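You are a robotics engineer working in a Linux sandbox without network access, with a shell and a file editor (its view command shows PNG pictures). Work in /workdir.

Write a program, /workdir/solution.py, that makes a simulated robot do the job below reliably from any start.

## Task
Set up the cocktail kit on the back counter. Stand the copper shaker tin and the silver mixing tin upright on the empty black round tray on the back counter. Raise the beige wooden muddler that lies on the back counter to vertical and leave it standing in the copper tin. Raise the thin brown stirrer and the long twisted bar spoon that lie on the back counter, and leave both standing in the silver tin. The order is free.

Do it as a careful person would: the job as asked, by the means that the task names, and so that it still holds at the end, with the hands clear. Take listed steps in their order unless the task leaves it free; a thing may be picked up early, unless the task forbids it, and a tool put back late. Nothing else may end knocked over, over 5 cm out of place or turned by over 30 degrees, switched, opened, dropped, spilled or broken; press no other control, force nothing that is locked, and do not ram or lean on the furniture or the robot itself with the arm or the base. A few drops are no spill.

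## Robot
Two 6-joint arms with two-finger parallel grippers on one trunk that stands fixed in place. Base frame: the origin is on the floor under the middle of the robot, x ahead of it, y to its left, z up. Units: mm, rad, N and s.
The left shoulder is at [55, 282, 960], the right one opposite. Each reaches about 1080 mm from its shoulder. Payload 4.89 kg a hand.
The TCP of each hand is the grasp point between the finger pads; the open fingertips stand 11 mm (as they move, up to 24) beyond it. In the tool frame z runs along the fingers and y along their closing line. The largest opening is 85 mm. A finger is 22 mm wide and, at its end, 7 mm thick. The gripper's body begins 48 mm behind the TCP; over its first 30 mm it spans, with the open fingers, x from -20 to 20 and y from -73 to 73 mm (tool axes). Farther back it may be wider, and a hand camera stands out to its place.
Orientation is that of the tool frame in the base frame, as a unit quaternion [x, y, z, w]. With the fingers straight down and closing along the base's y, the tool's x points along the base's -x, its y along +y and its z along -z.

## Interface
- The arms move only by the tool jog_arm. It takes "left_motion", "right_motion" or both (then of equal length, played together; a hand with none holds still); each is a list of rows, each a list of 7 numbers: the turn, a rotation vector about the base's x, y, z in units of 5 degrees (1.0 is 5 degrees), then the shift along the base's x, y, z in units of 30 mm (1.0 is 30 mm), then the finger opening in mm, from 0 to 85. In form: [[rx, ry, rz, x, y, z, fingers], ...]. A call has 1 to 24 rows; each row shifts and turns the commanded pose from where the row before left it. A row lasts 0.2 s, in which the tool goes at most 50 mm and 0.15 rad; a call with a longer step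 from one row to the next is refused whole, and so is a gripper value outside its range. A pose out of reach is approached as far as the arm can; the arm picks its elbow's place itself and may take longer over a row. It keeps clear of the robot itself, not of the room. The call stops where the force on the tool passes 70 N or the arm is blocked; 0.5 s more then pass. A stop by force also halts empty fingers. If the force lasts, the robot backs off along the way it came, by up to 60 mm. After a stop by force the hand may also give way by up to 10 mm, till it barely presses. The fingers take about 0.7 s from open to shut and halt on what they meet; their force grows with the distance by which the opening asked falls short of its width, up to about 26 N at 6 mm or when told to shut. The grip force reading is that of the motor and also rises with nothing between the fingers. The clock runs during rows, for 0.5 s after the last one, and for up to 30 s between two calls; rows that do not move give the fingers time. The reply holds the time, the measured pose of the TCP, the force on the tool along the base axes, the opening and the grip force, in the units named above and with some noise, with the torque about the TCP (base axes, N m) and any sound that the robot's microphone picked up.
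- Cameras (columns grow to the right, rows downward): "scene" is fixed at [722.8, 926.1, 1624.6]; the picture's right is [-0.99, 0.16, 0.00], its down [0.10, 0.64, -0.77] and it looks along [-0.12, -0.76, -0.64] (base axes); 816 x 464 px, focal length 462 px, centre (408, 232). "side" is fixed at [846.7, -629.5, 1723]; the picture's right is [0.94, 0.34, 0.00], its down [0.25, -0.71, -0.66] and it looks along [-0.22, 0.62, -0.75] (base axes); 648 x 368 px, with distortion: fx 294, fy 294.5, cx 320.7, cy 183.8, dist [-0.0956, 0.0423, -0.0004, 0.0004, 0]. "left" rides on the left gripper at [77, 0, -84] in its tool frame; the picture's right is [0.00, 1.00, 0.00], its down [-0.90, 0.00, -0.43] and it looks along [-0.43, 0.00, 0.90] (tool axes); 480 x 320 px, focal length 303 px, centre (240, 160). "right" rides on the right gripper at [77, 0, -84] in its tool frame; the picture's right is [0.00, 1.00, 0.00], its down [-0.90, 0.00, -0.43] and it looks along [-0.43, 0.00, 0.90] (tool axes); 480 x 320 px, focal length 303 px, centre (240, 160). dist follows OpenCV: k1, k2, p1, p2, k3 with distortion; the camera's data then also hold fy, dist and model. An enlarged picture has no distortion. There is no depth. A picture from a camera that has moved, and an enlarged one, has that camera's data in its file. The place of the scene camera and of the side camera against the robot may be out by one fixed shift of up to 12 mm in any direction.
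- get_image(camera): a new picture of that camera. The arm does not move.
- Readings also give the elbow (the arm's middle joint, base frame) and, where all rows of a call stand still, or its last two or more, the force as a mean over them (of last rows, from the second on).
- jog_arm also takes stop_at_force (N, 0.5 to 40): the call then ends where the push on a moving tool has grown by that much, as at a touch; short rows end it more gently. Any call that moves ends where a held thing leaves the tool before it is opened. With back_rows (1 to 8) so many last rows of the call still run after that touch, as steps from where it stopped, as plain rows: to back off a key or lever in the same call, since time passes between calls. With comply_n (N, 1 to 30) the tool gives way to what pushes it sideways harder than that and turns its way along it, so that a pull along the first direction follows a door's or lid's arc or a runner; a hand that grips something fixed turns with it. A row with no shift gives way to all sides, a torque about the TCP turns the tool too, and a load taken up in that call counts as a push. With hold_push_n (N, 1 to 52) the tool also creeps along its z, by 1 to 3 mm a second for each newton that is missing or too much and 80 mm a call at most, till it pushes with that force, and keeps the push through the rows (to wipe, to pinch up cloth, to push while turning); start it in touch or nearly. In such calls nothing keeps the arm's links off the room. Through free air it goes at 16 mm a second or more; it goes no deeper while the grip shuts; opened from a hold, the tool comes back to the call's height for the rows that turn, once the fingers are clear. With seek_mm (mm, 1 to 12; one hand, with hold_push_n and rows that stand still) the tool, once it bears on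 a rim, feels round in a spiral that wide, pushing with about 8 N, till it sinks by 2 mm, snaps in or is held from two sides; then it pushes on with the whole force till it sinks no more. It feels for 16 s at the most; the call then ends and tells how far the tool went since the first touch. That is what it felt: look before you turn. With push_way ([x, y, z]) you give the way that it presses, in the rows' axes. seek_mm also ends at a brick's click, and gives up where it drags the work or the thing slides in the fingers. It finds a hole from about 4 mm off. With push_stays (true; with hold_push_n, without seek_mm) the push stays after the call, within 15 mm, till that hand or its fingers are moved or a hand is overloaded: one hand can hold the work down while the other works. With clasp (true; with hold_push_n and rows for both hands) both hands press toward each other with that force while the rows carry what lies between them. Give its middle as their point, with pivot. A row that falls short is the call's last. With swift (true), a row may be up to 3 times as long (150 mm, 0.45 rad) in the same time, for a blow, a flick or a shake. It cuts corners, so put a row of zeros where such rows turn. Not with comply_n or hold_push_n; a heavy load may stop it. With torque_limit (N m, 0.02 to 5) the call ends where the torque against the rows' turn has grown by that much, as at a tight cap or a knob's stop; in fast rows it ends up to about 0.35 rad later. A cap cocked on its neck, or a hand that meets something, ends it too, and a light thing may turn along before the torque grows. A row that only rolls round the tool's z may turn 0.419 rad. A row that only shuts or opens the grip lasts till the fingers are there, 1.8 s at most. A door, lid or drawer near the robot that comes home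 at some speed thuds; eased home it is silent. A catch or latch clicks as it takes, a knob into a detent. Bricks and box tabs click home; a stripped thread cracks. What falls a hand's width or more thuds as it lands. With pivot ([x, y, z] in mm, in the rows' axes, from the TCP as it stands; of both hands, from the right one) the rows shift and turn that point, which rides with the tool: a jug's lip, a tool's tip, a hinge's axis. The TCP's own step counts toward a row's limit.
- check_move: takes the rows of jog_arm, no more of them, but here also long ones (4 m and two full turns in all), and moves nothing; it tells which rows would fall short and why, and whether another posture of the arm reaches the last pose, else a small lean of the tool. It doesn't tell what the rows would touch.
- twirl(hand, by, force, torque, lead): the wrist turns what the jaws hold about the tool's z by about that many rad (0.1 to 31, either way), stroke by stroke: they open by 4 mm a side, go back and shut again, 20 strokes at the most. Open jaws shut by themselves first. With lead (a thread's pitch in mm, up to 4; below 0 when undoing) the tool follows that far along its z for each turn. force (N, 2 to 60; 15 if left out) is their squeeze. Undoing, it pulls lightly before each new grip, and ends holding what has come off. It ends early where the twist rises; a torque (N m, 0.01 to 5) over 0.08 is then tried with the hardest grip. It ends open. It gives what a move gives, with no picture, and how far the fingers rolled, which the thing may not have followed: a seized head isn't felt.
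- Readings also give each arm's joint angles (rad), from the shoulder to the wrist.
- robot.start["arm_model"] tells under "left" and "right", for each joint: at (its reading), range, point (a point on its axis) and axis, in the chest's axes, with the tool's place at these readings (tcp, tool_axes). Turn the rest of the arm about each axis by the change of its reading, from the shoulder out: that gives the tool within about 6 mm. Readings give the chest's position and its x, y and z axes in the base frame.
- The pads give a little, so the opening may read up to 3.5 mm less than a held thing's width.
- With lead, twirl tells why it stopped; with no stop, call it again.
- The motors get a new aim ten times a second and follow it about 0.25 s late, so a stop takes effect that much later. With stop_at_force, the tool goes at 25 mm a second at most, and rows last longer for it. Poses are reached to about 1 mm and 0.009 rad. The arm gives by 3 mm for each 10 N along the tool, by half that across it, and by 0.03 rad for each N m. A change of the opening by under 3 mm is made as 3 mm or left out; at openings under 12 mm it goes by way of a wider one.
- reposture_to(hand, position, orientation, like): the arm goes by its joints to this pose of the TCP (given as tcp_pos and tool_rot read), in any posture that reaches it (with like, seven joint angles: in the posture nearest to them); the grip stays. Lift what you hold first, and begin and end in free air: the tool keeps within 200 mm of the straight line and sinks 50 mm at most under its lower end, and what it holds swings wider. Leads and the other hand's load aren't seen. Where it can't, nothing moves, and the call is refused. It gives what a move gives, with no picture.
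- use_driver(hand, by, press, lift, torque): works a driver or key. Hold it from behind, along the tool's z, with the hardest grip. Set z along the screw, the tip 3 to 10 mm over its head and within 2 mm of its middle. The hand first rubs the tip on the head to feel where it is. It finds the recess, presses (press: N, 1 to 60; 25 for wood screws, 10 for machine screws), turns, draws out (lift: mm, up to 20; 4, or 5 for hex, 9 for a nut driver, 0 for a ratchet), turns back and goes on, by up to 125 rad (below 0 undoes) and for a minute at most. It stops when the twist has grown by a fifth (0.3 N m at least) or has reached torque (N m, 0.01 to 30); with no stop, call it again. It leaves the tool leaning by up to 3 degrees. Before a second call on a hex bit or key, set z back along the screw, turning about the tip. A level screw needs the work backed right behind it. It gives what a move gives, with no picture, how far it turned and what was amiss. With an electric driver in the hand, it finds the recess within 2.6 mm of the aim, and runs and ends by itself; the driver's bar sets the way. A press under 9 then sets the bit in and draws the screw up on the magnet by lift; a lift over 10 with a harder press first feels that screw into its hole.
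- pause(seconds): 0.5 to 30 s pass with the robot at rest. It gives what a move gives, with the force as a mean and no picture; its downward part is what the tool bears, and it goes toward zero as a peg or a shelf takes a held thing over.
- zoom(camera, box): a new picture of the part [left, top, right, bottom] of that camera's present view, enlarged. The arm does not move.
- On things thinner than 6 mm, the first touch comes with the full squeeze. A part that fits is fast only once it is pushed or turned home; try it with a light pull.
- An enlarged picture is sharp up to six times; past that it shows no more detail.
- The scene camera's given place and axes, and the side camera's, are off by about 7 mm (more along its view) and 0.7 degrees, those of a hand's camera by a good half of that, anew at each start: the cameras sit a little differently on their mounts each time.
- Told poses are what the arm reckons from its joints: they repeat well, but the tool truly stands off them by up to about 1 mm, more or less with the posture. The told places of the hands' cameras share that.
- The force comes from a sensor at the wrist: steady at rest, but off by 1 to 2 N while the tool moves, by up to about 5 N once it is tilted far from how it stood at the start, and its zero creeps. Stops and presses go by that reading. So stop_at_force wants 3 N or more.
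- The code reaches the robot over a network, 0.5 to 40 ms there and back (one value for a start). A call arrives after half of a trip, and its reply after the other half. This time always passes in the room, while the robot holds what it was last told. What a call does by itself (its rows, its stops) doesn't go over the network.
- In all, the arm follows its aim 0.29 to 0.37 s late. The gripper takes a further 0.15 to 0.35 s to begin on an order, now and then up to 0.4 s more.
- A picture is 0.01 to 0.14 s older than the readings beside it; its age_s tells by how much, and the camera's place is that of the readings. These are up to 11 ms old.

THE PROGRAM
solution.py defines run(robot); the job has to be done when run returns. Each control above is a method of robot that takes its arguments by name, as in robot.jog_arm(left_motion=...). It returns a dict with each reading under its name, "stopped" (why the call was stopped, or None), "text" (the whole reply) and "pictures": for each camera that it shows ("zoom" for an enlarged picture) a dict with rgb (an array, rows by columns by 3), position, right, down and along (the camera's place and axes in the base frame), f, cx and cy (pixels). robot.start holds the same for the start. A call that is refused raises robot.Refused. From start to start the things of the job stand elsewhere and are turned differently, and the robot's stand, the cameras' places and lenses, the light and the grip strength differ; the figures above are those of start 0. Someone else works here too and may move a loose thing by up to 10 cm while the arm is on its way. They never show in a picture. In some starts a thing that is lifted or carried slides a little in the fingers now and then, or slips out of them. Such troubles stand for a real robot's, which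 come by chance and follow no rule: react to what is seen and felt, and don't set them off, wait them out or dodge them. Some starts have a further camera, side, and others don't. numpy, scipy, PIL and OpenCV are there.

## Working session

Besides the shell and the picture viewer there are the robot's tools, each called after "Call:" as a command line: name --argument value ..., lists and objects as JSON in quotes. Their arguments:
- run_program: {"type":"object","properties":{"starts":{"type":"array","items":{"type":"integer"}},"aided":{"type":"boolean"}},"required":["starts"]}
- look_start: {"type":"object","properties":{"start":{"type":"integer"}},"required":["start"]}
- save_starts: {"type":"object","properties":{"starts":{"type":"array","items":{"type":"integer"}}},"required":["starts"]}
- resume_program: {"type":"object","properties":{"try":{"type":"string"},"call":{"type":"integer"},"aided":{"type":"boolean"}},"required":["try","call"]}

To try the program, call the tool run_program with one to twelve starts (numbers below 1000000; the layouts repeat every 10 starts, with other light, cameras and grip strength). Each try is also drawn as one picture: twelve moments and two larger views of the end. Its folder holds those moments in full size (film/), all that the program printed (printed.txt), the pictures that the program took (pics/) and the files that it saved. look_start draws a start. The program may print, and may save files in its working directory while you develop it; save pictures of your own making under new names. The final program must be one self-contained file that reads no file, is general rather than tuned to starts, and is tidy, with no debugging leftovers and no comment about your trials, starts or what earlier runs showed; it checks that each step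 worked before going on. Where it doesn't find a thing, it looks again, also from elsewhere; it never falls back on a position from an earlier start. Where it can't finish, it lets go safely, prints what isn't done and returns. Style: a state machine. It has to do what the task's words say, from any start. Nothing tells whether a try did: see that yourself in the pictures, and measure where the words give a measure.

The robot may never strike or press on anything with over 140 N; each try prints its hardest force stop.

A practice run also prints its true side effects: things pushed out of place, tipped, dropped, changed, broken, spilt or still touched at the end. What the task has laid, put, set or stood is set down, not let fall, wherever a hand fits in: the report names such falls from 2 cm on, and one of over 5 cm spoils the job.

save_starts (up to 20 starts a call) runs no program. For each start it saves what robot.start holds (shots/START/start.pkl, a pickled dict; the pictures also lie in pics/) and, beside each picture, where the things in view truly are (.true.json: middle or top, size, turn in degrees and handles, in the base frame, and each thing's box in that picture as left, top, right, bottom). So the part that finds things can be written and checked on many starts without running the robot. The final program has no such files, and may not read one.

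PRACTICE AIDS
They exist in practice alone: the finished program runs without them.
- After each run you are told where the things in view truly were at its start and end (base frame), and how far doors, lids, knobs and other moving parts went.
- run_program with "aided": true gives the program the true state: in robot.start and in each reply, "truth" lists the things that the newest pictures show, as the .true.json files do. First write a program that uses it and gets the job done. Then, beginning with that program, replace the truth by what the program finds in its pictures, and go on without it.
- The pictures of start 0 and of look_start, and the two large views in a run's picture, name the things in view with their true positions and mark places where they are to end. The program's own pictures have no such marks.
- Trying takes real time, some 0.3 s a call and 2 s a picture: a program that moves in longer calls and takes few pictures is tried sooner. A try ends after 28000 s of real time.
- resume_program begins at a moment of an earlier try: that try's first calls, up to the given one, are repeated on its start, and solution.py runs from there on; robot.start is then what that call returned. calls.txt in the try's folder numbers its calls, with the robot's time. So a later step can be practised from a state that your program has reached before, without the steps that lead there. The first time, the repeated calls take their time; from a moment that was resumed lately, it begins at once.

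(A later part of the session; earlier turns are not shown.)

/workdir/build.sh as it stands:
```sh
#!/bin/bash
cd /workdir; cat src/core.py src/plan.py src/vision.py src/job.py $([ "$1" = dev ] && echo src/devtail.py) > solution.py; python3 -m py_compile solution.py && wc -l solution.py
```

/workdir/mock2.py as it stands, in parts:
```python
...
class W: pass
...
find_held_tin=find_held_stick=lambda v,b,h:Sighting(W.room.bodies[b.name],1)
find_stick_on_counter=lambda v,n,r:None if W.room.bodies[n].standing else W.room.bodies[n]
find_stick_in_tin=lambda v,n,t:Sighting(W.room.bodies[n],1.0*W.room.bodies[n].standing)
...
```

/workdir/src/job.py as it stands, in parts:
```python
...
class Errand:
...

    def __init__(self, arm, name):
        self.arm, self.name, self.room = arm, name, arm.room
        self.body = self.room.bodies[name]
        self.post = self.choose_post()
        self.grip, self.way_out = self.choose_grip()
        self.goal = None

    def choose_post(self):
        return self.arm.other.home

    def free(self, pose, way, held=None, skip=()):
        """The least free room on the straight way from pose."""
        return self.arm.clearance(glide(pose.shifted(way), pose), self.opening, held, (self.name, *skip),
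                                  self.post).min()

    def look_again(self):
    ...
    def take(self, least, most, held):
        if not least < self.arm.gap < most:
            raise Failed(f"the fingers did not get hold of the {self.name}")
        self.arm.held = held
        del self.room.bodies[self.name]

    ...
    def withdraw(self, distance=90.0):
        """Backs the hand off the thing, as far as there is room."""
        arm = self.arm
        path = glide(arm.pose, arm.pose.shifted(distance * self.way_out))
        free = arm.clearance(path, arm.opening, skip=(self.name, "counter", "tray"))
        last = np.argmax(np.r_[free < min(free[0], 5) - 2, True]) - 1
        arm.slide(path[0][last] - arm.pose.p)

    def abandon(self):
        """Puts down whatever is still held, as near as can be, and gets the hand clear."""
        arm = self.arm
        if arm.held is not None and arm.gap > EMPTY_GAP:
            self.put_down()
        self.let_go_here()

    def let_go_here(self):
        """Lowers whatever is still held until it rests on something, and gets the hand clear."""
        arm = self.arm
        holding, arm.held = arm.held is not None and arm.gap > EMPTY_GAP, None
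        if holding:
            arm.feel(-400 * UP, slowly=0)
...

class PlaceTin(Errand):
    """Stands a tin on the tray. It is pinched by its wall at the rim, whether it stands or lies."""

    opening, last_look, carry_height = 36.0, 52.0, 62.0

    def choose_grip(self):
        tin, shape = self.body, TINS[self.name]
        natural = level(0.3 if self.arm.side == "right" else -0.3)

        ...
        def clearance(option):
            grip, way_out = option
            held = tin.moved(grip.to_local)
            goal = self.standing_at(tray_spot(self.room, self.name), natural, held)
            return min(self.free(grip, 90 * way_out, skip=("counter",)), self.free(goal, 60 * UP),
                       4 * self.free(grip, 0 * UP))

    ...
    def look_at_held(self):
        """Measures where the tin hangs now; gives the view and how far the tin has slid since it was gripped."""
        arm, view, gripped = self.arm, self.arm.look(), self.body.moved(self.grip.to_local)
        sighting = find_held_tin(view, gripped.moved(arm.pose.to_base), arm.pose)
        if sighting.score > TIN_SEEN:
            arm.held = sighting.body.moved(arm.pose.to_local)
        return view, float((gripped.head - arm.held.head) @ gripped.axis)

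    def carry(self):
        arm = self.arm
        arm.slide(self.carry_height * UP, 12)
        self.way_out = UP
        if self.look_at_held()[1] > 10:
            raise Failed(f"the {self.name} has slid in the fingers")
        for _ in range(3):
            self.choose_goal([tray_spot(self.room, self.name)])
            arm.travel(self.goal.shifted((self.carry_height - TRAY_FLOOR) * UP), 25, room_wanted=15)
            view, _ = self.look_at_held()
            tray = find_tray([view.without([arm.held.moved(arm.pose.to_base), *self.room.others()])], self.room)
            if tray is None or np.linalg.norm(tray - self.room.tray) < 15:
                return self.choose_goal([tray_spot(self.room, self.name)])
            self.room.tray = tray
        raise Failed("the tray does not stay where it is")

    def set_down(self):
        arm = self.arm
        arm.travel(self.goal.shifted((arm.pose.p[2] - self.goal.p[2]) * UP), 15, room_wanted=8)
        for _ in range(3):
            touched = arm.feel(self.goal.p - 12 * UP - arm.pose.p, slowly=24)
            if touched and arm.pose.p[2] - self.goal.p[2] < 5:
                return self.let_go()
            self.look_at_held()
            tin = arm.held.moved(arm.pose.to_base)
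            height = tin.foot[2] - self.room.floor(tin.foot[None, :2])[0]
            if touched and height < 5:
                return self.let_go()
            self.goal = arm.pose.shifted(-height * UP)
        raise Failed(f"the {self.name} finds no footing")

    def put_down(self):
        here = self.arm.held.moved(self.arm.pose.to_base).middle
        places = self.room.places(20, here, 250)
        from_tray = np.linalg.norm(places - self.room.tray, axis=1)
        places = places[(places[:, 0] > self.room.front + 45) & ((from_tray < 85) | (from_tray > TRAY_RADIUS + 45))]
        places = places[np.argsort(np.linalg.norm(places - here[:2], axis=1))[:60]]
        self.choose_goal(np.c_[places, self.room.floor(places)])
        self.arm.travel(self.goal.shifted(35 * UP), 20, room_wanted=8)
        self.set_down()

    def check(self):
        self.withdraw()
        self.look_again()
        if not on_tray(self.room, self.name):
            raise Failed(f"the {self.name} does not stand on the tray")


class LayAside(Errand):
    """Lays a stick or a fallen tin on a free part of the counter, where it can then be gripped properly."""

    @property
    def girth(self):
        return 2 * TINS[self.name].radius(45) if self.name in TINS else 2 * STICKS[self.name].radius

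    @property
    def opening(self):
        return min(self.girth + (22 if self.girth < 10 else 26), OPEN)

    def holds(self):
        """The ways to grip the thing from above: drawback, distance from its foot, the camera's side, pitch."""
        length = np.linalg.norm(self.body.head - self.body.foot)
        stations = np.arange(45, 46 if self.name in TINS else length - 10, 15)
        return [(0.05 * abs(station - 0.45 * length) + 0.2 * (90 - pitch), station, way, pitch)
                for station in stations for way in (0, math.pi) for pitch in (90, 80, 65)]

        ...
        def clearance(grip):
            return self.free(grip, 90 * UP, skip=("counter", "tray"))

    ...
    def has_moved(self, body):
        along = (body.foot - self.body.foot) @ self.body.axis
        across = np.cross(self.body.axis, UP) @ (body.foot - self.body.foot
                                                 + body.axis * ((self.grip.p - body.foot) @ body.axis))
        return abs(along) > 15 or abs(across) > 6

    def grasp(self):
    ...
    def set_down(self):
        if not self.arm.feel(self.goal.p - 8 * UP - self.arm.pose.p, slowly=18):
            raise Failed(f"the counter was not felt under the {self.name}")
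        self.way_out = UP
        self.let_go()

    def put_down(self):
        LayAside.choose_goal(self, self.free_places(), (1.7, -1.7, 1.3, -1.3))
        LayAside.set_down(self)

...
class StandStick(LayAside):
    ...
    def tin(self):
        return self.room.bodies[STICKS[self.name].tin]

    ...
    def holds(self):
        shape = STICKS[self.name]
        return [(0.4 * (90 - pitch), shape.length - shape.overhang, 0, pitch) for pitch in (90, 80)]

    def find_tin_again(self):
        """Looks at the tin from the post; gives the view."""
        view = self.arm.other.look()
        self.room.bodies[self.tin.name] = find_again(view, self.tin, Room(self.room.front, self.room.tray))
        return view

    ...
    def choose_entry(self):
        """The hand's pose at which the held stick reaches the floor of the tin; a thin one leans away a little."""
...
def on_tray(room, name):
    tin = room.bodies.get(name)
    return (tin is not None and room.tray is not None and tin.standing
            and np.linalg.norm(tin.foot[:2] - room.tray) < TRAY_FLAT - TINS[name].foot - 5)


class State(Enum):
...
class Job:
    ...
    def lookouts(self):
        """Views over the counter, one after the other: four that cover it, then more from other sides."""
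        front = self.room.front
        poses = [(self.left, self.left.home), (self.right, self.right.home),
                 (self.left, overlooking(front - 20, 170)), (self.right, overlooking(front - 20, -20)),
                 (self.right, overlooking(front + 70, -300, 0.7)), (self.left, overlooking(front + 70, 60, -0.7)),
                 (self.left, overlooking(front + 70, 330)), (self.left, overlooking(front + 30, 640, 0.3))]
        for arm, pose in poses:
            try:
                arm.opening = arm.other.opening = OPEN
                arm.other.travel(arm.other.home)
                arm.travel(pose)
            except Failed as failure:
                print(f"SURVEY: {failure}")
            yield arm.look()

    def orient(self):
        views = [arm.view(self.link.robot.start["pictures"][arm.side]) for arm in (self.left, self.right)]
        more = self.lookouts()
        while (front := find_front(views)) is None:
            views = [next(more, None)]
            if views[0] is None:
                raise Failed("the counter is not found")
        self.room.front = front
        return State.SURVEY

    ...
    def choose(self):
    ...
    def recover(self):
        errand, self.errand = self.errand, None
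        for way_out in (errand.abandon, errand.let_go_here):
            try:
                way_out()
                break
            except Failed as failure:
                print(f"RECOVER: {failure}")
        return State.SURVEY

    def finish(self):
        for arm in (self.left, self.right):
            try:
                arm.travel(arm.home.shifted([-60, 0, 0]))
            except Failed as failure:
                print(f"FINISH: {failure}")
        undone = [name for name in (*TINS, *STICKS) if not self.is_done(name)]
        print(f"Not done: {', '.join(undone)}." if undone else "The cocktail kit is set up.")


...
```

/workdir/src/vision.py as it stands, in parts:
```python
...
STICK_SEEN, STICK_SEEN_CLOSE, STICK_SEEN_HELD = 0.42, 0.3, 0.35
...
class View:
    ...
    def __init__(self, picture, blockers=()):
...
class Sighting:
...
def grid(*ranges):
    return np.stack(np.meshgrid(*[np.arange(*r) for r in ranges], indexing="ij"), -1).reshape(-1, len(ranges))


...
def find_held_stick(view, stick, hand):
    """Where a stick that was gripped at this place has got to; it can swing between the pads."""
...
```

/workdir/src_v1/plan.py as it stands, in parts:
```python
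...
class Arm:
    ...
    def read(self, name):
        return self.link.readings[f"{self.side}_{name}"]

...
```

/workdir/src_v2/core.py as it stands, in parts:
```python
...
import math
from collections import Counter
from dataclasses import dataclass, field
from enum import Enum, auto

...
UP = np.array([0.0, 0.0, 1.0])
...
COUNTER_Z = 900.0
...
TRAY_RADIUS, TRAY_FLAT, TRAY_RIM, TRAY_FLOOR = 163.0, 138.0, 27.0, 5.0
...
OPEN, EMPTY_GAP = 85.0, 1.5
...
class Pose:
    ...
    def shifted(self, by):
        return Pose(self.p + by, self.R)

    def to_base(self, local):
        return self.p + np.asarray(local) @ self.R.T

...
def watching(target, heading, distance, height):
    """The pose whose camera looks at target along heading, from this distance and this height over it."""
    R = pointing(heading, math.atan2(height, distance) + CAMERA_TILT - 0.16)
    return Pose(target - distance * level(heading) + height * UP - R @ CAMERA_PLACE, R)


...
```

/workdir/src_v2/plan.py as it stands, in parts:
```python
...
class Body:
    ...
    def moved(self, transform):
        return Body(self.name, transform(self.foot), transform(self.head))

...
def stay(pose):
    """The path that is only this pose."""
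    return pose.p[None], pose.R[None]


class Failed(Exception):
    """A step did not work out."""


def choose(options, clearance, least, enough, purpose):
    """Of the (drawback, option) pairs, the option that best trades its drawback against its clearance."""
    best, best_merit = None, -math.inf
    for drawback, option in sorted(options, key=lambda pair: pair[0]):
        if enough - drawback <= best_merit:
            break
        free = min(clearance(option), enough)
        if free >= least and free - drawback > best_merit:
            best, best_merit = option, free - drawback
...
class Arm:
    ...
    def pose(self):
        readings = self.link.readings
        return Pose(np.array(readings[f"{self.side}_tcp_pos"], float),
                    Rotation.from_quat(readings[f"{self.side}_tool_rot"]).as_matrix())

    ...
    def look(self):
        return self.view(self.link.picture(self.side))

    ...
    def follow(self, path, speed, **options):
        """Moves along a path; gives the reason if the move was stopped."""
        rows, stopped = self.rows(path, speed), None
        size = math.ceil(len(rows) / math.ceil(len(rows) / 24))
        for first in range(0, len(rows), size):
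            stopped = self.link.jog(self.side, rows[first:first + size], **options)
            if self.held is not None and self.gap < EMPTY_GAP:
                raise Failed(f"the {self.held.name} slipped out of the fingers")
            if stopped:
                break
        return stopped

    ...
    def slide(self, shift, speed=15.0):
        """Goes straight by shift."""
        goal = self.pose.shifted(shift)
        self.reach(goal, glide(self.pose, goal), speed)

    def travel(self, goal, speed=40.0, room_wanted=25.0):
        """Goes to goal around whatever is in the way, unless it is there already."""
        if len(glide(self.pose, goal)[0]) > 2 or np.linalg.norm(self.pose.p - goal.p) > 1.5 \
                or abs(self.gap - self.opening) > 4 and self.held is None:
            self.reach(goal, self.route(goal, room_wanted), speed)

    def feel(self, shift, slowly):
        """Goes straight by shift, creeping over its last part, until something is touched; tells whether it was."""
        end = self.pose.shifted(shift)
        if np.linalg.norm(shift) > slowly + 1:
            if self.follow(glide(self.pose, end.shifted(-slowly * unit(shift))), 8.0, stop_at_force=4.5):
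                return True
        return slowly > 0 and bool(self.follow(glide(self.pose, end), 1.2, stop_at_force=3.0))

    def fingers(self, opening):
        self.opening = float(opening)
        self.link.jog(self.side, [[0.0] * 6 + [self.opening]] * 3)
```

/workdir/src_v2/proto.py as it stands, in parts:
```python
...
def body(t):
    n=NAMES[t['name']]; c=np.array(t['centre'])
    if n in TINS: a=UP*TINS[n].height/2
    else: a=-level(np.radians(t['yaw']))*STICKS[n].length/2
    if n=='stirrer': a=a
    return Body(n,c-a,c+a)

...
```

```bash
cd /workdir; python3 - <<'E'
def sub(f,a,b):
    s=open(f).read(); assert s.count(a)==1,(f,a,s.count(a)); open(f,'w').write(s.replace(a,b))
def between(f,a,b,new):
    s=open(f).read(); assert s.count(a)==1,(a,s.count(a)); i=s.index(a); j=s.index(b,i); open(f,'w').write(s[:i]+new+s[j:])
V='src/vision.py'; J='src/job.py'; P='src/plan.py'; C='src/core.py'
sub(C,'from collections import Counter\n','from collections import Counter\nfrom contextlib import contextmanager\n')
sub(P,'''    """A step did not work out."""
''','''    """A step did not work out."""


@contextmanager
def if_possible():
    """Reports a failed step and goes on."""
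    try:
        yield
    except Failed as failure:
        print(f"Left out: {failure}")
''')
sub(P,'''    @property
    def home(self):''','''    @property
    def holding(self):
        return self.held is not None and self.gap > EMPTY_GAP

    @property
    def home(self):''')
sub(P,'''if self.held is not None and self.gap < EMPTY_GAP:''','''if self.held is not None and not self.holding:''')
between(J,'    def abandon(self):','class PlaceTin','''    def abandon(self):
        """Lowers whatever is still held until it rests on something, and gets the hand clear."""
        arm = self.arm
        holding, arm.held = arm.holding, None
        if holding:
            arm.feel(-400 * UP, slowly=0)
        if EMPTY_GAP < arm.gap < self.opening - 4:
            arm.fingers(self.opening)
        self.withdraw()


''')
between(J,'        for way_out in (errand.abandon','        return State.SURVEY','''        if errand.arm.holding:
            with if_possible():
                errand.put_down()
        with if_possible():
            errand.abandon()
''')
sub(J,'''            try:
                arm.travel(arm.home.shifted([-60, 0, 0]))
            except Failed as failure:
                print(f"FINISH: {failure}")
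''','''            with if_possible():
                arm.travel(arm.home.shifted([-60, 0, 0]))
''')
sub(J,'''            try:
                arm.opening = arm.other.opening = OPEN
                arm.other.travel(arm.other.home)
                arm.travel(pose)
            except Failed as failure:
                print(f"SURVEY: {failure}")
''','''            arm.opening = arm.other.opening = OPEN
            with if_possible():
                arm.other.travel(arm.other.home)
            with if_possible():
                arm.travel(pose)
''')
sub(J,'''        self.goal = None
''','''        self.gripped = None    # where the thing was in the tool frame as the fingers shut
        self.goal = None
''')
sub(J,'''        self.arm.held = held
''','''        self.arm.held = self.gripped = held
''')
sub(J,'''        arm, view, gripped = self.arm, self.arm.look(), self.body.moved(self.grip.to_local)
''','''        arm, view, gripped = self.arm, self.arm.look(), self.gripped
''')
sub(J,'''        return abs(along) > 15 or abs(across) > 6
''','''        spare = np.linalg.norm((self.body.head - self.grip.p)[:2])
        return abs(along) > 12 + spare / 5 or abs(across) > 6
''')
between(J,'''    def choose_post(self):
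        watcher''','    def holds(self):\n        shape','''    def __init__(self, arm, name):
        super().__init__(arm, name)
        self.way_back = []

    def choose_post(self):
        """Where the other hand's camera is to watch the tin from; not where it is now."""
        watcher, beside = self.arm.other, self.arm.pose if self.arm.holding else self.arm.home
        options = [(17 * abs(heading - 1.4) + 0.08 * (230 - height) + 0.03 * (distance - 280),
                    watching(self.tin.head + 50 * UP, heading, distance, height))
                   for heading in (1.57, 1.4, 1.22, 1.05) for height in (230, 200, 170, 140) for distance in (280, 320)]
        options = [(drawback, post) for drawback, post in options if np.linalg.norm(post.p - watcher.pose.p) > 45]
        return choose(options, lambda post: watcher.clearance(stay(post), OPEN, beside=beside)[0], 10, 25,
                      "to watch the tin")

''')
between(J,'''    def carry(self):
        arm = self.arm
        arm.slide(40 * UP, 10)''','    def set_down(self):\n        arm = self.arm\n        arm.travel(self.goal.shifted(self.rise','''    def choose_stops(self):
        """Two poses beside the tray with the stick upright: one low over the counter, one as high as it has to go."""
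        held, R, top = self.arm.held, self.goal.R, self.tin.foot[2] + self.rise
        corner = np.array([self.room.front, self.room.tray[1] + TRAY_RADIUS, 0])
        options = [(0.1 * abs(depth - 150) + 0.03 * aside + 0.1 * height,
                    [Pose(corner + [depth, aside, z] - R @ held.foot, R) for z in (COUNTER_Z + height, top)])
                   for depth, aside, height in grid((60, 211, 30), (130, 341, 70), (50, 201, 50))]
        return choose(options, lambda stops: self.free(stops[0], stops[1].p - stops[0].p, held), 12, 25,
                      f"to raise the {self.name}")

    def carry(self):
        arm = self.arm
        arm.slide(40 * UP, 10)
        self.choose_entry()
        for stop in self.choose_stops():
            arm.travel(stop, 30)
            self.way_back.insert(0, stop)
        for _ in range(5):
            arm.travel(self.goal.shifted(self.rise * UP), 30)
            sighting = find_held_stick(self.find_tin_again(), self.gripped.moved(arm.pose.to_base), arm.pose)
            if not on_tray(self.room, self.tin.name):
                raise Failed(f"the {self.tin.name} is no longer on the tray")
            if sighting.score < STICK_SEEN_HELD:
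                self.post = self.choose_post()
                arm.other.travel(self.post)
                continue
            arm.held = sighting.body.moved(arm.pose.to_local)
            self.choose_entry()
            if np.linalg.norm((arm.pose.to_base(arm.held.foot) - self.goal.to_base(arm.held.foot))[:2]) < 10:
                return
        raise Failed(f"the {self.name} is not seen in line with the {self.tin.name}")

''')
sub(J,'''    def check(self):
        self.withdraw(130)''','''    def put_down(self):
        self.arm.held = self.gripped
        for stop in self.way_back:
            self.arm.travel(stop, 30)
        super().put_down()

    def check(self):
        self.withdraw(130)''')
sub('mock2.py',"find_stick_on_counter=lambda v,n,r:None if W.room.bodies[n].standing else W.room.bodies[n]","find_stick_on_counter=lambda v,n,r:Sighting(W.room.bodies[n],1.0-W.room.bodies[n].standing)")
E
./build.sh dev; (python3 mock2.py 0 1 2 3 4 > /tmp/a.txt 2>&1 &  python3 mock2.py 5 6 7 8 9 18 > /tmp/b.txt 2>&1; wait; cat /tmp/a.txt /tmp/b.txt)
```

```text
1610 solution.py
The cocktail kit is set up.
   start 0: clock 193 calls 87 pics 30 worst 3 real 4 cop@0 sil@0 sti@1 mud@0 bar@-0
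The cocktail kit is set up.
   start 1: clock 197 calls 87 pics 30 worst 3 real 5 cop@0 sil@0 sti@1 mud@-0 bar@0
The cocktail kit is set up.
   start 2: clock 191 calls 87 pics 30 worst 3 real 4 cop@0 sil@0 sti@1 mud@-0 bar@0
The cocktail kit is set up.
   start 3: clock 190 calls 87 pics 31 worst 3 real 5 cop@0 sil@0 sti@10 mud@0 bar@0
The cocktail kit is set up.
   start 4: clock 196 calls 89 pics 30 worst 3 real 3 cop@0 sil@0 sti@1 mud@0 bar@0
The cocktail kit is set up.
   start 5: clock 196 calls 88 pics 31 worst 3 real 5 cop@0 sil@0 sti@1 mud@3 bar@-0
The cocktail kit is set up.
   start 6: clock 189 calls 86 pics 30 worst 3 real 4 cop@0 sil@0 sti@8 mud@0 bar@0
The cocktail kit is set up.
   start 7: clock 192 calls 87 pics 31 worst 3 real 3 cop@0 sil@0 sti@10 mud@-0 bar@0
The cocktail kit is set up.
   start 8: clock 198 calls 90 pics 31 worst 2 real 4 cop@0 sil@0 sti@1 mud@-0 bar@0
The cocktail kit is set up.
   start 9: clock 191 calls 87 pics 30 worst 3 real 4 cop@0 sil@0 sti@1 mud@0 bar@0
The cocktail kit is set up.
   start 18: clock 197 calls 91 pics 32 worst 2 real 4 cop@0 sil@0 sti@1 mud@-0 bar@0
```

Call:
run_program --starts '[21,22,23,24,25,26,27,28,29,30,31,32]'

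```text
start 21: the program ran to its end; ended at 348 s after 167 calls; force stops 0; side effects: none; picture: runs/010_start21/film.png
truly, at the start (base frame, mm): copper shaker tin middle [567.0, 70.0, 985.0], turned -124.0 degrees; medium round tray middle [636.0, -351.0, 913.0], turned 3.0 degrees; mixing tin middle [704.0, 16.0, 975.0], turned 77.0 degrees; muddler middle [581.0, 267.0, 914.0], turned -94.0 degrees; drink stirrer middle [721.0, 320.0, 902.0], turned 84.0 degrees; bar spoon middle [660.0, 250.0, 904.0], turned -90.0 degrees
truly, at the end (base frame, mm): copper shaker tin middle [590.0, -400.0, 990.0], turned -119.0 degrees; medium round tray middle [636.0, -351.0, 913.0], turned 3.0 degrees; mixing tin middle [677.0, -295.0, 980.0], turned 76.0 degrees; muddler middle [589.0, -397.0, 1011.0], turned -33.0 degrees; drink stirrer middle [692.0, -301.0, 989.0], turned 155.0 degrees; bar spoon middle [703.0, -317.0, 1041.0], turned 157.0 degrees
CARRY: the stirrer slipped out of the fingers
CARRY: the bar spoon slipped out of the fingers
Left out: the right arm has no room at [ 478. -260. 1240.]
The cocktail kit is set up.

start 22: the program ran to its end; ended at 590 s after 283 calls; force stops 0; side effects: none; picture: runs/010_start22/film.png
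truly, at the start (base frame, mm): copper shaker tin middle [631.0, 52.0, 985.0], turned 164.0 degrees; medium round tray middle [693.0, -197.0, 913.0], turned 94.0 degrees; mixing tin middle [811.0, 114.0, 975.0], turned 167.0 degrees; muddler middle [597.0, 396.0, 914.0], turned 94.0 degrees; drink stirrer middle [799.0, 312.0, 902.0], turned 81.0 degrees; bar spoon middle [710.0, 300.0, 904.0], turned -90.0 degrees
truly, at the end (base frame, mm): copper shaker tin middle [645.0, -252.0, 990.0], turned 166.0 degrees; medium round tray middle [693.0, -197.0, 913.0], turned 94.0 degrees; mixing tin middle [733.0, -149.0, 980.0], turned 159.0 degrees; muddler middle [646.0, -248.0, 1011.0], turned -33.0 degrees; drink stirrer middle [745.0, -161.0, 990.0], turned 136.0 degrees; bar spoon middle [798.0, 43.0, 904.0], turned 147.0 degrees; water glass middle [716.0, -584.0, 1053.0], turned -129.0 degrees
CARRY: the bar spoon slipped out of the fingers
CARRY: the bar spoon slipped out of the fingers
CARRY: the left arm finds no clear way to [719. 160. 969.]
Left out: the left arm finds no clear way to [719. 160. 969.]
CARRY: the left arm finds no clear way to [719. 159. 969.]
Left out: the left arm finds no clear way to [719. 159. 969.]
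CARRY: the left arm finds no clear way to [719. 160. 969.]
Left out: the left arm finds no clear way to [719. 160. 969.]
CARRY: the left arm finds no clear way to [721. 145. 969.]
Left out: the left arm finds no clear way to [721. 145. 969.]
CARRY: the left arm finds no clear way to [721. 144. 969.]
Left out: the left arm finds no clear way to [721. 144. 969.]
CARRY: the left arm finds no clear way to [721. 145. 969.]
Left out: the left arm finds no clear way to [721. 145. 969.]
Not done: bar spoon.

start 23: the program ran to its end; ended at 244 s after 122 calls; force stops 0; side effects: none; picture: runs/010_start23/film.png
truly, at the start (base frame, mm): copper shaker tin middle [598.0, 28.0, 985.0], turned -42.0 degrees; medium round tray middle [665.0, -270.0, 913.0], turned -90.0 degrees; mixing tin middle [762.0, 122.0, 975.0], turned 7.0 degrees; muddler middle [537.0, 236.0, 914.0], turned 106.0 degrees; drink stirrer middle [745.0, 360.0, 902.0], turned 116.0 degrees; bar spoon middle [643.0, 398.0, 904.0], turned -90.0 degrees
truly, at the end (base frame, mm): copper shaker tin middle [618.0, -320.0, 990.0], turned -42.0 degrees; medium round tray middle [665.0, -270.0, 913.0], turned -90.0 degrees; mixing tin middle [704.0, -216.0, 980.0], turned 14.0 degrees; muddler middle [619.0, -319.0, 1011.0], turned -32.0 degrees; drink stirrer middle [706.0, -230.0, 988.0], turned 151.0 degrees; bar spoon middle [733.0, -231.0, 1040.0], turned 145.0 degrees; water glass middle [666.0, -584.0, 1053.0], turned -129.0 degrees
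The cocktail kit is set up.

start 24: the program ran to its end; ended at 252 s after 123 calls; force stops 0; side effects: none; picture: runs/010_start24/film.png
truly, at the start (base frame, mm): copper shaker tin middle [626.0, 28.0, 985.0], turned -64.0 degrees; medium round tray middle [680.0, -273.0, 913.0], turned -3.0 degrees; mixing tin middle [772.0, 9.0, 975.0], turned -135.0 degrees; muddler middle [585.0, 434.0, 914.0], turned 108.0 degrees; drink stirrer middle [784.0, 352.0, 902.0], turned 64.0 degrees; bar spoon middle [690.0, 209.0, 904.0], turned 9.0 degrees
truly, at the end (base frame, mm): copper shaker tin middle [632.0, -324.0, 990.0], turned -63.0 degrees; medium round tray middle [680.0, -273.0, 913.0], turned -3.0 degrees; mixing tin middle [720.0, -219.0, 980.0], turned -137.0 degrees; muddler middle [632.0, -326.0, 1011.0], turned -33.0 degrees; drink stirrer middle [750.0, -224.0, 994.0], turned 171.0 degrees; bar spoon middle [749.0, -234.0, 1040.0], turned 152.0 degrees; water glass middle [716.0, -584.0, 1053.0], turned -129.0 degrees
The cocktail kit is set up.

start 25: the program ran to its end; ended at 268 s after 123 calls; force stops 0; side effects: none; picture: runs/010_start25/film.png
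truly, at the start (base frame, mm): copper shaker tin middle [589.0, 55.0, 985.0], turned -156.0 degrees; medium round tray middle [715.0, -220.0, 913.0], turned -90.0 degrees; mixing tin middle [731.0, 114.0, 975.0], turned -37.0 degrees; muddler middle [623.0, 236.0, 913.0], turned -6.0 degrees; drink stirrer middle [778.0, 302.0, 902.0], turned 84.0 degrees; bar spoon middle [685.0, 434.0, 904.0], turned -178.0 degrees
truly, at the end (base frame, mm): copper shaker tin middle [664.0, -269.0, 990.0], turned -158.0 degrees; medium round tray middle [715.0, -220.0, 913.0], turned -90.0 degrees; mixing tin middle [751.0, -164.0, 980.0], turned -39.0 degrees; muddler middle [663.0, -267.0, 1011.0], turned -33.0 degrees; drink stirrer middle [763.0, -180.0, 990.0], turned 151.0 degrees; bar spoon middle [782.0, -173.0, 1041.0], turned 152.0 degrees; water glass middle [716.0, -534.0, 1053.0], turned -129.0 degrees; water glass middle [657.0, -583.0, 1053.0], turned -93.0 degrees
The cocktail kit is set up.

start 26: the program ran to its end; ended at 250 s after 121 calls; force stops 0; side effects: none; picture: runs/010_start26/film.png
truly, at the start (base frame, mm): copper shaker tin middle [616.0, -8.0, 985.0], turned 100.0 degrees; medium round tray middle [715.0, -270.0, 913.0], turned -90.0 degrees; mixing tin middle [762.0, -24.0, 975.0], turned -15.0 degrees; muddler middle [603.0, 158.0, 914.0], turned -120.0 degrees; drink stirrer middle [766.0, 161.0, 902.0], turned 154.0 degrees; bar spoon middle [694.0, 460.0, 904.0], turned 80.0 degrees
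truly, at the end (base frame, mm): copper shaker tin middle [665.0, -319.0, 990.0], turned 101.0 degrees; medium round tray middle [715.0, -270.0, 913.0], turned -90.0 degrees; mixing tin middle [753.0, -215.0, 980.0], turned -13.0 degrees; muddler middle [664.0, -321.0, 1011.0], turned -33.0 degrees; drink stirrer middle [755.0, -225.0, 987.0], turned 147.0 degrees; bar spoon middle [779.0, -234.0, 1040.0], turned 138.0 degrees; water glass middle [716.0, -584.0, 1053.0], turned -129.0 degrees
The cocktail kit is set up.

start 27: the program ran to its end; ended at 394 s after 185 calls; force stops 0; side effects: none; picture: runs/010_start27/film.png
truly, at the start (base frame, mm): copper shaker tin middle [598.0, -17.0, 985.0], turned -165.0 degrees; medium round tray middle [665.0, -270.0, 913.0], turned -90.0 degrees; mixing tin middle [753.0, 18.0, 975.0], turned -143.0 degrees; muddler middle [560.0, 244.0, 914.0], turned 73.0 degrees; drink stirrer middle [754.0, 214.0, 902.0], turned -92.0 degrees; bar spoon middle [660.0, 300.0, 904.0], turned -90.0 degrees
truly, at the end (base frame, mm): copper shaker tin middle [614.0, -320.0, 990.0], turned -160.0 degrees; medium round tray middle [665.0, -270.0, 913.0], turned -90.0 degrees; mixing tin middle [704.0, -216.0, 980.0], turned -132.0 degrees; muddler middle [614.0, -319.0, 1011.0], turned -33.0 degrees; drink stirrer middle [713.0, -214.0, 987.0], turned 158.0 degrees; bar spoon middle [730.0, -236.0, 1041.0], turned 156.0 degrees; water glass middle [666.0, -584.0, 1053.0], turned -129.0 degrees
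APPROACH: the copper tin has been moved
CARRY: the silver tin has slid in the fingers
CARRY: the bar spoon slipped out of the fingers
The cocktail kit is set up.

start 28: the program ran to its end; ended at 322 s after 151 calls; force stops 0; side effects: none; picture: runs/010_start28/film.png
truly, at the start (base frame, mm): copper shaker tin middle [638.0, 62.0, 985.0], turned -21.0 degrees; medium round tray middle [715.0, -270.0, 913.0], turned -90.0 degrees; mixing tin middle [808.0, -4.0, 975.0], turned -109.0 degrees; muddler middle [629.0, 212.0, 914.0], turned 143.0 degrees; drink stirrer middle [750.0, 329.0, 902.0], turned 4.0 degrees; bar spoon middle [677.0, 507.0, 904.0], turned -136.0 degrees
truly, at the end (base frame, mm): copper shaker tin middle [668.0, -323.0, 990.0], turned -30.0 degrees; medium round tray middle [715.0, -270.0, 913.0], turned -90.0 degrees; mixing tin middle [756.0, -218.0, 980.0], turned -107.0 degrees; muddler middle [671.0, -321.0, 1011.0], turned -177.0 degrees; drink stirrer middle [771.0, -220.0, 989.0], turned 162.0 degrees; bar spoon middle [785.0, -231.0, 1040.0], turned 155.0 degrees; water glass middle [716.0, -584.0, 1053.0], turned -129.0 degrees
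CARRY: the copper tin slipped out of the fingers
The cocktail kit is set up.

start 29: the program ran to its end; ended at 249 s after 120 calls; force stops 0; side effects: none; picture: runs/010_start29/film.png
truly, at the start (base frame, mm): copper shaker tin middle [615.0, -31.0, 985.0], turned 98.0 degrees; medium round tray middle [665.0, -270.0, 913.0], turned -90.0 degrees; mixing tin middle [747.0, 10.0, 975.0], turned -73.0 degrees; muddler middle [545.0, 355.0, 914.0], turned 69.0 degrees; drink stirrer middle [600.0, 150.0, 902.0], turned -162.0 degrees; bar spoon middle [659.0, 432.0, 904.0], turned -93.0 degrees
truly, at the end (base frame, mm): copper shaker tin middle [618.0, -319.0, 990.0], turned 99.0 degrees; medium round tray middle [665.0, -270.0, 913.0], turned -90.0 degrees; mixing tin middle [708.0, -215.0, 980.0], turned -71.0 degrees; muddler middle [617.0, -313.0, 1011.0], turned -33.0 degrees; drink stirrer middle [718.0, -216.0, 988.0], turned 152.0 degrees; bar spoon middle [679.0, -198.0, 1041.0], turned -41.0 degrees; water glass middle [666.0, -584.0, 1053.0], turned -129.0 degrees
The cocktail kit is set up.

start 30: the program ran to its end; ended at 282 s after 136 calls; force stops 0; side effects: none; picture: runs/010_start30/film.png
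truly, at the start (base frame, mm): copper shaker tin middle [686.0, 96.0, 985.0], turned -62.0 degrees; medium round tray middle [724.0, -199.0, 913.0], turned 91.0 degrees; mixing tin middle [831.0, 54.0, 975.0], turned -70.0 degrees; muddler middle [704.0, 299.0, 914.0], turned 74.0 degrees; drink stirrer middle [853.0, 281.0, 902.0], turned 70.0 degrees; bar spoon middle [624.0, 421.0, 904.0], turned -96.0 degrees
truly, at the end (base frame, mm): copper shaker tin middle [677.0, -249.0, 990.0], turned -60.0 degrees; medium round tray middle [724.0, -199.0, 913.0], turned 91.0 degrees; mixing tin middle [764.0, -145.0, 980.0], turned -66.0 degrees; muddler middle [678.0, -244.0, 1011.0], turned -33.0 degrees; drink stirrer middle [777.0, -156.0, 990.0], turned 145.0 degrees; bar spoon middle [797.0, -151.0, 1042.0], turned 151.0 degrees; water glass middle [766.0, -534.0, 1053.0], turned -129.0 degrees; water glass middle [707.0, -584.0, 1053.0], turned -93.0 degrees
APPROACH: the stirrer is not seen where it should be
The cocktail kit is set up.

start 31: the program ran to its end; ended at 302 s after 146 calls; force stops 0; side effects: none; picture: runs/010_start31/film.png
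truly, at the start (base frame, mm): copper shaker tin middle [567.0, 70.0, 985.0], turned -124.0 degrees; medium round tray middle [636.0, -351.0, 913.0], turned 3.0 degrees; mixing tin middle [704.0, 16.0, 975.0], turned 77.0 degrees; muddler middle [581.0, 267.0, 914.0], turned -94.0 degrees; drink stirrer middle [721.0, 320.0, 902.0], turned 84.0 degrees; bar spoon middle [660.0, 250.0, 904.0], turned -90.0 degrees; wine glass middle [866.0, 305.0, 1430.0], turned -37.0 degrees; wine glass middle [865.0, 391.0, 1430.0], turned -40.0 degrees; wine glass middle [866.0, 218.0, 1430.0], turned -119.0 degrees
truly, at the end (base frame, mm): copper shaker tin middle [591.0, -401.0, 990.0], turned -125.0 degrees; medium round tray middle [636.0, -351.0, 913.0], turned 3.0 degrees; mixing tin middle [679.0, -297.0, 980.0], turned 76.0 degrees; muddler middle [592.0, -400.0, 1011.0], turned -33.0 degrees; drink stirrer middle [691.0, -289.0, 988.0], turned 156.0 degrees; bar spoon middle [710.0, -305.0, 1040.0], turned 168.0 degrees
CARRY: the bar spoon slipped out of the fingers
The cocktail kit is set up.

start 32: the program ran to its end; ended at 248 s after 119 calls; force stops 0; side effects: none; picture: runs/010_start32/film.png
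truly, at the start (base frame, mm): copper shaker tin middle [631.0, 52.0, 985.0], turned 164.0 degrees; medium round tray middle [693.0, -197.0, 913.0], turned 94.0 degrees; mixing tin middle [811.0, 114.0, 975.0], turned 167.0 degrees; muddler middle [597.0, 396.0, 914.0], turned 94.0 degrees; drink stirrer middle [799.0, 312.0, 902.0], turned 81.0 degrees; bar spoon middle [710.0, 300.0, 904.0], turned -90.0 degrees
truly, at the end (base frame, mm): copper shaker tin middle [647.0, -247.0, 990.0], turned 167.0 degrees; medium round tray middle [693.0, -197.0, 913.0], turned 94.0 degrees; mixing tin middle [732.0, -143.0, 980.0], turned 154.0 degrees; muddler middle [646.0, -243.0, 1011.0], turned -32.0 degrees; drink stirrer middle [746.0, -155.0, 990.0], turned 152.0 degrees; bar spoon middle [762.0, -158.0, 1040.0], turned 149.0 degrees; water glass middle [716.0, -584.0, 1053.0], turned -129.0 degrees
The cocktail kit is set up.
```

```bash
cd /workdir; grep -n "APPROACH ('StandStick', 'bar" runs/010_start22/log.txt | head -3; awk '/APPROACH \(.StandStick., .bar/{f=1} f' runs/010_start22/log.txt | grep -v "find_lying\|find_stick_in_tin\|find_standing" | cut -c1-150 | head -150
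```

```text
170:== APPROACH ('StandStick', 'bar spoon', 'left')
== APPROACH ('StandStick', 'bar spoon', 'left')
  178.5 r 6  [705.8, -312.9, 1307.8] F [0.6, -0.1, 0.0] gap 36.0   
  183.7 l 22  [706.8, 351.1, 1013.5] F [0.6, -0.1, -0.4] gap 84.8   
  pic 24 left
      find_again bar [712, 152, 903]->[711, 442, 903]
  185.4 l 5  [711.0, 346.7, 963.8] F [0.5, 0.4, 0.2] gap 27.5   
  pic 25 left
      find_again bar [711, 152, 903]->[711, 442, 903]
== GRASP ('StandStick', 'bar spoon', 'left')
  187.5 l 5 feel [711.2, 347.6, 930.7] F [0.4, 0.2, 0.1] gap 27.5   
  190.0 l 9 feel [711.2, 346.8, 923.7] F [0.2, 0.2, 1.1] gap 27.5 stopped in row 9 (left hand): the force on the tool changed by as much as was asked;
  191.8 l 3  [711.2, 346.7, 924.2] F [0.3, -0.3, 1.5] gap 17.5   
  193.3 l 3  [710.9, 346.7, 924.2] F [0.0, -0.1, 2.7] gap 12.5   
  195.7 l 3  [710.5, 346.7, 924.2] F [-0.9, -0.1, 2.6] gap 10.0   
  198.1 l 3  [711.3, 346.4, 924.2] F [0.3, -0.3, 1.3] gap 10.8   
  199.6 l 3  [711.2, 346.3, 924.0] F [0.8, 0.0, 2.0] gap 4.0   
== CARRY ('StandStick', 'bar spoon', 'left')
  201.3 l 5  [711.2, 347.0, 963.5] F [0.5, 0.0, -1.2] gap 4.0   
  206.7 l 23  [702.6, 89.7, 1145.7] F [0.6, 0.9, -0.4] gap 0.0 stopped in row 23 (left hand): the held thing left the tool; the commanded pose is now 
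FAILED the bar spoon slipped out of the fingers
== RECOVER ('StandStick', 'bar spoon', 'left')
  209.2 l 9  [702.9, 89.6, 1235.6] F [1.1, 0.7, -0.2] gap 0.0   
== SURVEY None
  212.7 r 14  [528.1, -260.1, 1240.4] F [1.0, -0.4, -0.5] gap 84.8   
  216.1 l 13  [527.0, 459.9, 1240.1] F [0.6, -0.4, -0.2] gap 85.2   
  pic 26 left
  pic 27 right
  218.9 l 10  [528.4, 170.2, 1240.3] F [0.3, 0.5, 0.1] gap 85.2   
  pic 28 left
  221.7 l 10  [528.6, 460.2, 1240.6] F [0.7, -0.7, -0.2] gap 85.2   
  224.0 r 8  [527.7, -20.0, 1239.8] F [0.1, -0.6, -0.3] gap 84.8   
  pic 29 right
      find_tray [ 689.5 -200.5]
      find_stick_on_counter 0.06/0.7 mud [739, -62, 917]->[870, -219, 917] 0.7s
      find_stick_on_counter 0.77/0.8 bar [668, 102, 903]->[922, -37, 903] 1.0s
      find_stick_on_counter 0.00/1.0 None 0.7s
== CHOOSE None
== APPROACH ('LayAside', 'bar spoon', 'left')
  230.9 r 9  [527.9, -259.9, 1239.6] F [0.2, 0.3, 0.1] gap 84.8   
  234.9 l 16  [786.1, 36.9, 1013.7] F [-0.1, 0.2, 0.0] gap 85.2   
  pic 30 left
      find_again bar [681, 104, 903]->[936, -35, 903]
  236.7 l 5  [786.7, 46.7, 963.4] F [0.5, -0.5, 0.4] gap 27.2   
  pic 31 left
      find_again bar [683, 103, 903]->[938, -36, 903]
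== GRASP ('LayAside', 'bar spoon', 'left')
  238.8 l 5 feel [786.5, 45.6, 931.2] F [0.2, 0.2, -0.2] gap 27.2   
  241.0 l 9 feel [786.5, 46.6, 923.7] F [0.4, 0.4, 0.6] gap 27.2 stopped in row 8 (left hand): the force on the tool changed by as much as was asked; 
  242.7 l 3  [786.4, 46.5, 924.2] F [-0.1, -0.6, 1.5] gap 18.5   
  244.2 l 3  [786.4, 46.6, 924.2] F [0.4, -0.4, 0.7] gap 12.5   
  246.6 l 3  [786.3, 46.8, 924.2] F [-0.5, -1.5, 2.7] gap 9.5   
  249.0 l 3  [786.1, 46.8, 924.1] F [0.0, -0.2, 2.1] gap 4.0   
  250.7 l 3  [786.0, 46.8, 924.0] F [0.0, -0.3, -0.1] gap 4.0   
== CARRY ('LayAside', 'bar spoon', 'left')
  252.5 l 6  [786.1, 46.8, 973.1] F [0.4, 0.0, -1.1] gap 0.0 stopped in row 6 (left hand): the held thing left the tool; the commanded pose is now the
FAILED the bar spoon slipped out of the fingers
== RECOVER ('LayAside', 'bar spoon', 'left')
  255.0 l 9  [785.9, 47.1, 1063.2] F [0.0, -0.1, -0.7] gap 0.0   
== SURVEY None
  258.8 l 15  [528.4, 460.7, 1239.7] F [0.6, -0.7, -0.7] gap 85.2   
  pic 32 left
  pic 33 right
  261.6 l 10  [528.0, 169.7, 1240.0] F [-0.1, -0.1, -0.4] gap 85.2   
  pic 34 left
  264.4 l 10  [527.9, 460.6, 1240.3] F [0.8, -1.1, -0.8] gap 85.2   
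  266.9 r 9  [528.2, -20.1, 1240.3] F [0.2, -0.4, -0.1] gap 84.8   
  pic 35 right
      find_tray [ 690.25 -200.  ]
      find_stick_on_counter 0.00/1.0 None 0.8s
      find_stick_on_counter 0.71/0.8 bar [670, 102, 903]->[924, -38, 903] 0.9s
      find_stick_on_counter 0.00/1.0 None 0.8s
== CHOOSE None
== APPROACH ('LayAside', 'bar spoon', 'left')
  273.8 r 8  [528.3, -260.2, 1240.5] F [0.2, -0.2, 0.0] gap 84.8   
  277.7 l 16  [788.8, 37.1, 1013.2] F [-0.2, 0.6, 0.0] gap 85.2   
  pic 36 left
      find_again bar [674, 110, 903]->[928, -31, 903]
  279.6 l 5  [791.6, 43.9, 964.3] F [0.4, 0.1, -0.4] gap 27.5   
  pic 37 left
      find_again bar [674, 110, 903]->[927, -32, 903]
== GRASP ('LayAside', 'bar spoon', 'left')
  281.7 l 5 feel [792.4, 43.8, 930.4] F [0.4, -0.2, 0.1] gap 27.5   
  284.2 l 9 feel [792.2, 43.9, 923.4] F [1.2, 0.0, 0.8] gap 27.5 stopped in row 9 (left hand): the force on the tool changed by as much as was asked; 
  285.7 l 3  [792.1, 43.8, 923.9] F [0.3, -0.2, 1.3] gap 17.5   
  287.2 l 3  [792.4, 44.6, 924.1] F [0.3, 0.0, 2.2] gap 13.5   
  289.8 l 3  [792.2, 44.8, 924.1] F [0.5, 0.0, 2.7] gap 10.5   
  291.6 l 3  [792.2, 44.9, 924.0] F [0.4, 0.5, 2.5] gap 4.0   
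  297.7 l 3  [792.2, 44.9, 924.0] F [0.5, 0.1, 2.6] gap 4.0   
== CARRY ('LayAside', 'bar spoon', 'left')
  299.6 l 6  [792.5, 43.9, 973.0] F [0.1, 0.0, -0.9] gap 4.0   
FAILED the left arm finds no clear way to [719. 160. 969.]
== RECOVER ('LayAside', 'bar spoon', 'left')
  306.1 l 17 feel [792.6, 43.9, 923.9] F [-0.2, 0.5, 1.1] gap 4.0 stopped in row 8 (left hand): the force on the tool changed by as much as was asked;
  308.0 l 3  [792.6, 44.0, 923.9] F [0.2, 0.8, 0.4] gap 26.8   
  310.6 l 9  [792.7, 43.8, 1014.2] F [0.2, 0.5, -0.6] gap 26.8   
== SURVEY None
  314.5 l 16  [528.0, 459.8, 1240.1] F [0.5, -0.8, -0.6] gap 85.2   
  pic 38 left
  pic 39 right
  317.3 l 10  [527.5, 169.8, 1239.9] F [0.5, 0.3, 0.2] gap 85.2   
  pic 40 left
  320.1 l 10  [528.6, 460.7, 1239.9] F [-0.1, -0.4, -0.1] gap 85.2   
  322.4 r 8  [528.0, -20.1, 1240.1] F [0.2, -0.1, 0.2] gap 84.8   
  pic 41 right
      find_tray [ 689.5 -201. ]
      find_stick_on_counter 0.00/1.0 None 0.8s
      find_stick_on_counter 0.74/0.8 bar [671, 103, 903]->[923, -39, 903] 1.0s
      find_stick_on_counter 0.01/1.0 sti [686, -30, 902]->[853, -65, 902] 0.7s
== CHOOSE None
== APPROACH ('LayAside', 'bar spoon', 'left')
  329.3 r 8  [527.6, -260.2, 1240.0] F [0.3, 0.1, 0.1] gap 84.8   
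  333.4 l 16  [787.3, 37.4, 1012.8] F [0.2, 0.4, 0.5] gap 85.2   
  pic 42 left
      find_again bar [675, 111, 903]->[927, -32, 903]
  335.3 l 2  [792.9, 45.2, 963.7] F [0.0, -0.5, 0.2] gap 27.2   
  pic 43 left
      find_again bar [692, 103, 903]->[942, -43, 903]
== GRASP ('LayAside', 'bar spoon', 'left')
  337.4 l 5 feel [792.7, 44.4, 931.0] F [-0.1, -0.1, 0.1] gap 27.2   
  339.7 l 9 feel [792.8, 44.3, 923.6] F [0.4, -0.5, 0.8] gap 27.2 stopped in row 9 (left hand): the force on the tool changed by as much as was asked;
  341.4 l 3  [792.7, 44.2, 924.0] F [0.4, 0.1, 1.4] gap 18.0   
  342.9 l 3  [792.7, 44.2, 924.1] F [0.1, 0.2, 0.5] gap 14.5   
  344.4 l 3  [792.7, 44.2, 924.1] F [0.6, 0.1, 0.4] gap 10.5   
  346.4 l 3  [792.5, 44.0, 923.9] F [-0.7, -0.8, 1.9] gap 5.5   
  348.5 l 3  [792.4, 44.0, 923.9] F [0.0, 0.7, -0.6] gap 4.0   
== CARRY ('LayAside', 'bar spoon', 'left')
  350.4 l 6  [792.1, 44.0, 972.9] F [0.2, -0.3, -1.9] gap 4.0   
FAILED the left arm finds no clear way to [719. 159. 969.]
== RECOVER ('LayAside', 'bar spoon', 'left')
  357.0 l 17 feel [792.5, 44.1, 924.3] F [0.2, -0.1, 1.1] gap 4.0 stopped in row 8 (left hand): the force on the tool changed by as much as was asked;
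  359.2 l 3  [792.5, 44.1, 924.3] F [0.2, 0.1, 0.2] gap 26.8   
  361.7 l 9  [792.2, 44.3, 1014.5] F [-0.1, -0.5, -0.4] gap 26.8   
== SURVEY None
  365.6 l 16  [527.5, 460.3, 1240.1] F [0.2, -0.9, -0.4] gap 85.2   
  pic 44 left
  pic 45 right
  368.4 l 10  [528.7, 169.3, 1239.5] F [0.2, 0.4, -0.6] gap 85.2   
  pic 46 left
  371.2 l 10  [527.8, 460.5, 1240.3] F [0.2, -0.6, -0.5] gap 85.2   
  373.6 r 8  [528.2, -19.8, 1240.0] F [0.3, -0.4, 0.1] gap 84.8   
  pic 47 right
      find_tray [ 688.75 -200.5 ]
      find_stick_on_counter 0.00/1.0 None 0.7s
      find_stick_on_counter 0.75/0.8 bar [671, 107, 903]->[921, -41, 903] 0.9s
      find_stick_on_counter 0.00/1.0 None 0.7s
== CHOOSE None
== APPROACH ('LayAside', 'bar spoon', 'left')
  380.5 r 9  [527.6, -260.6, 1239.6] F [0.4, 0.0, -0.1] gap 84.8   
  384.4 l 16  [786.6, 36.8, 1012.8] F [-0.1, 0.3, -0.2] gap 85.2   
  pic 48 left
```

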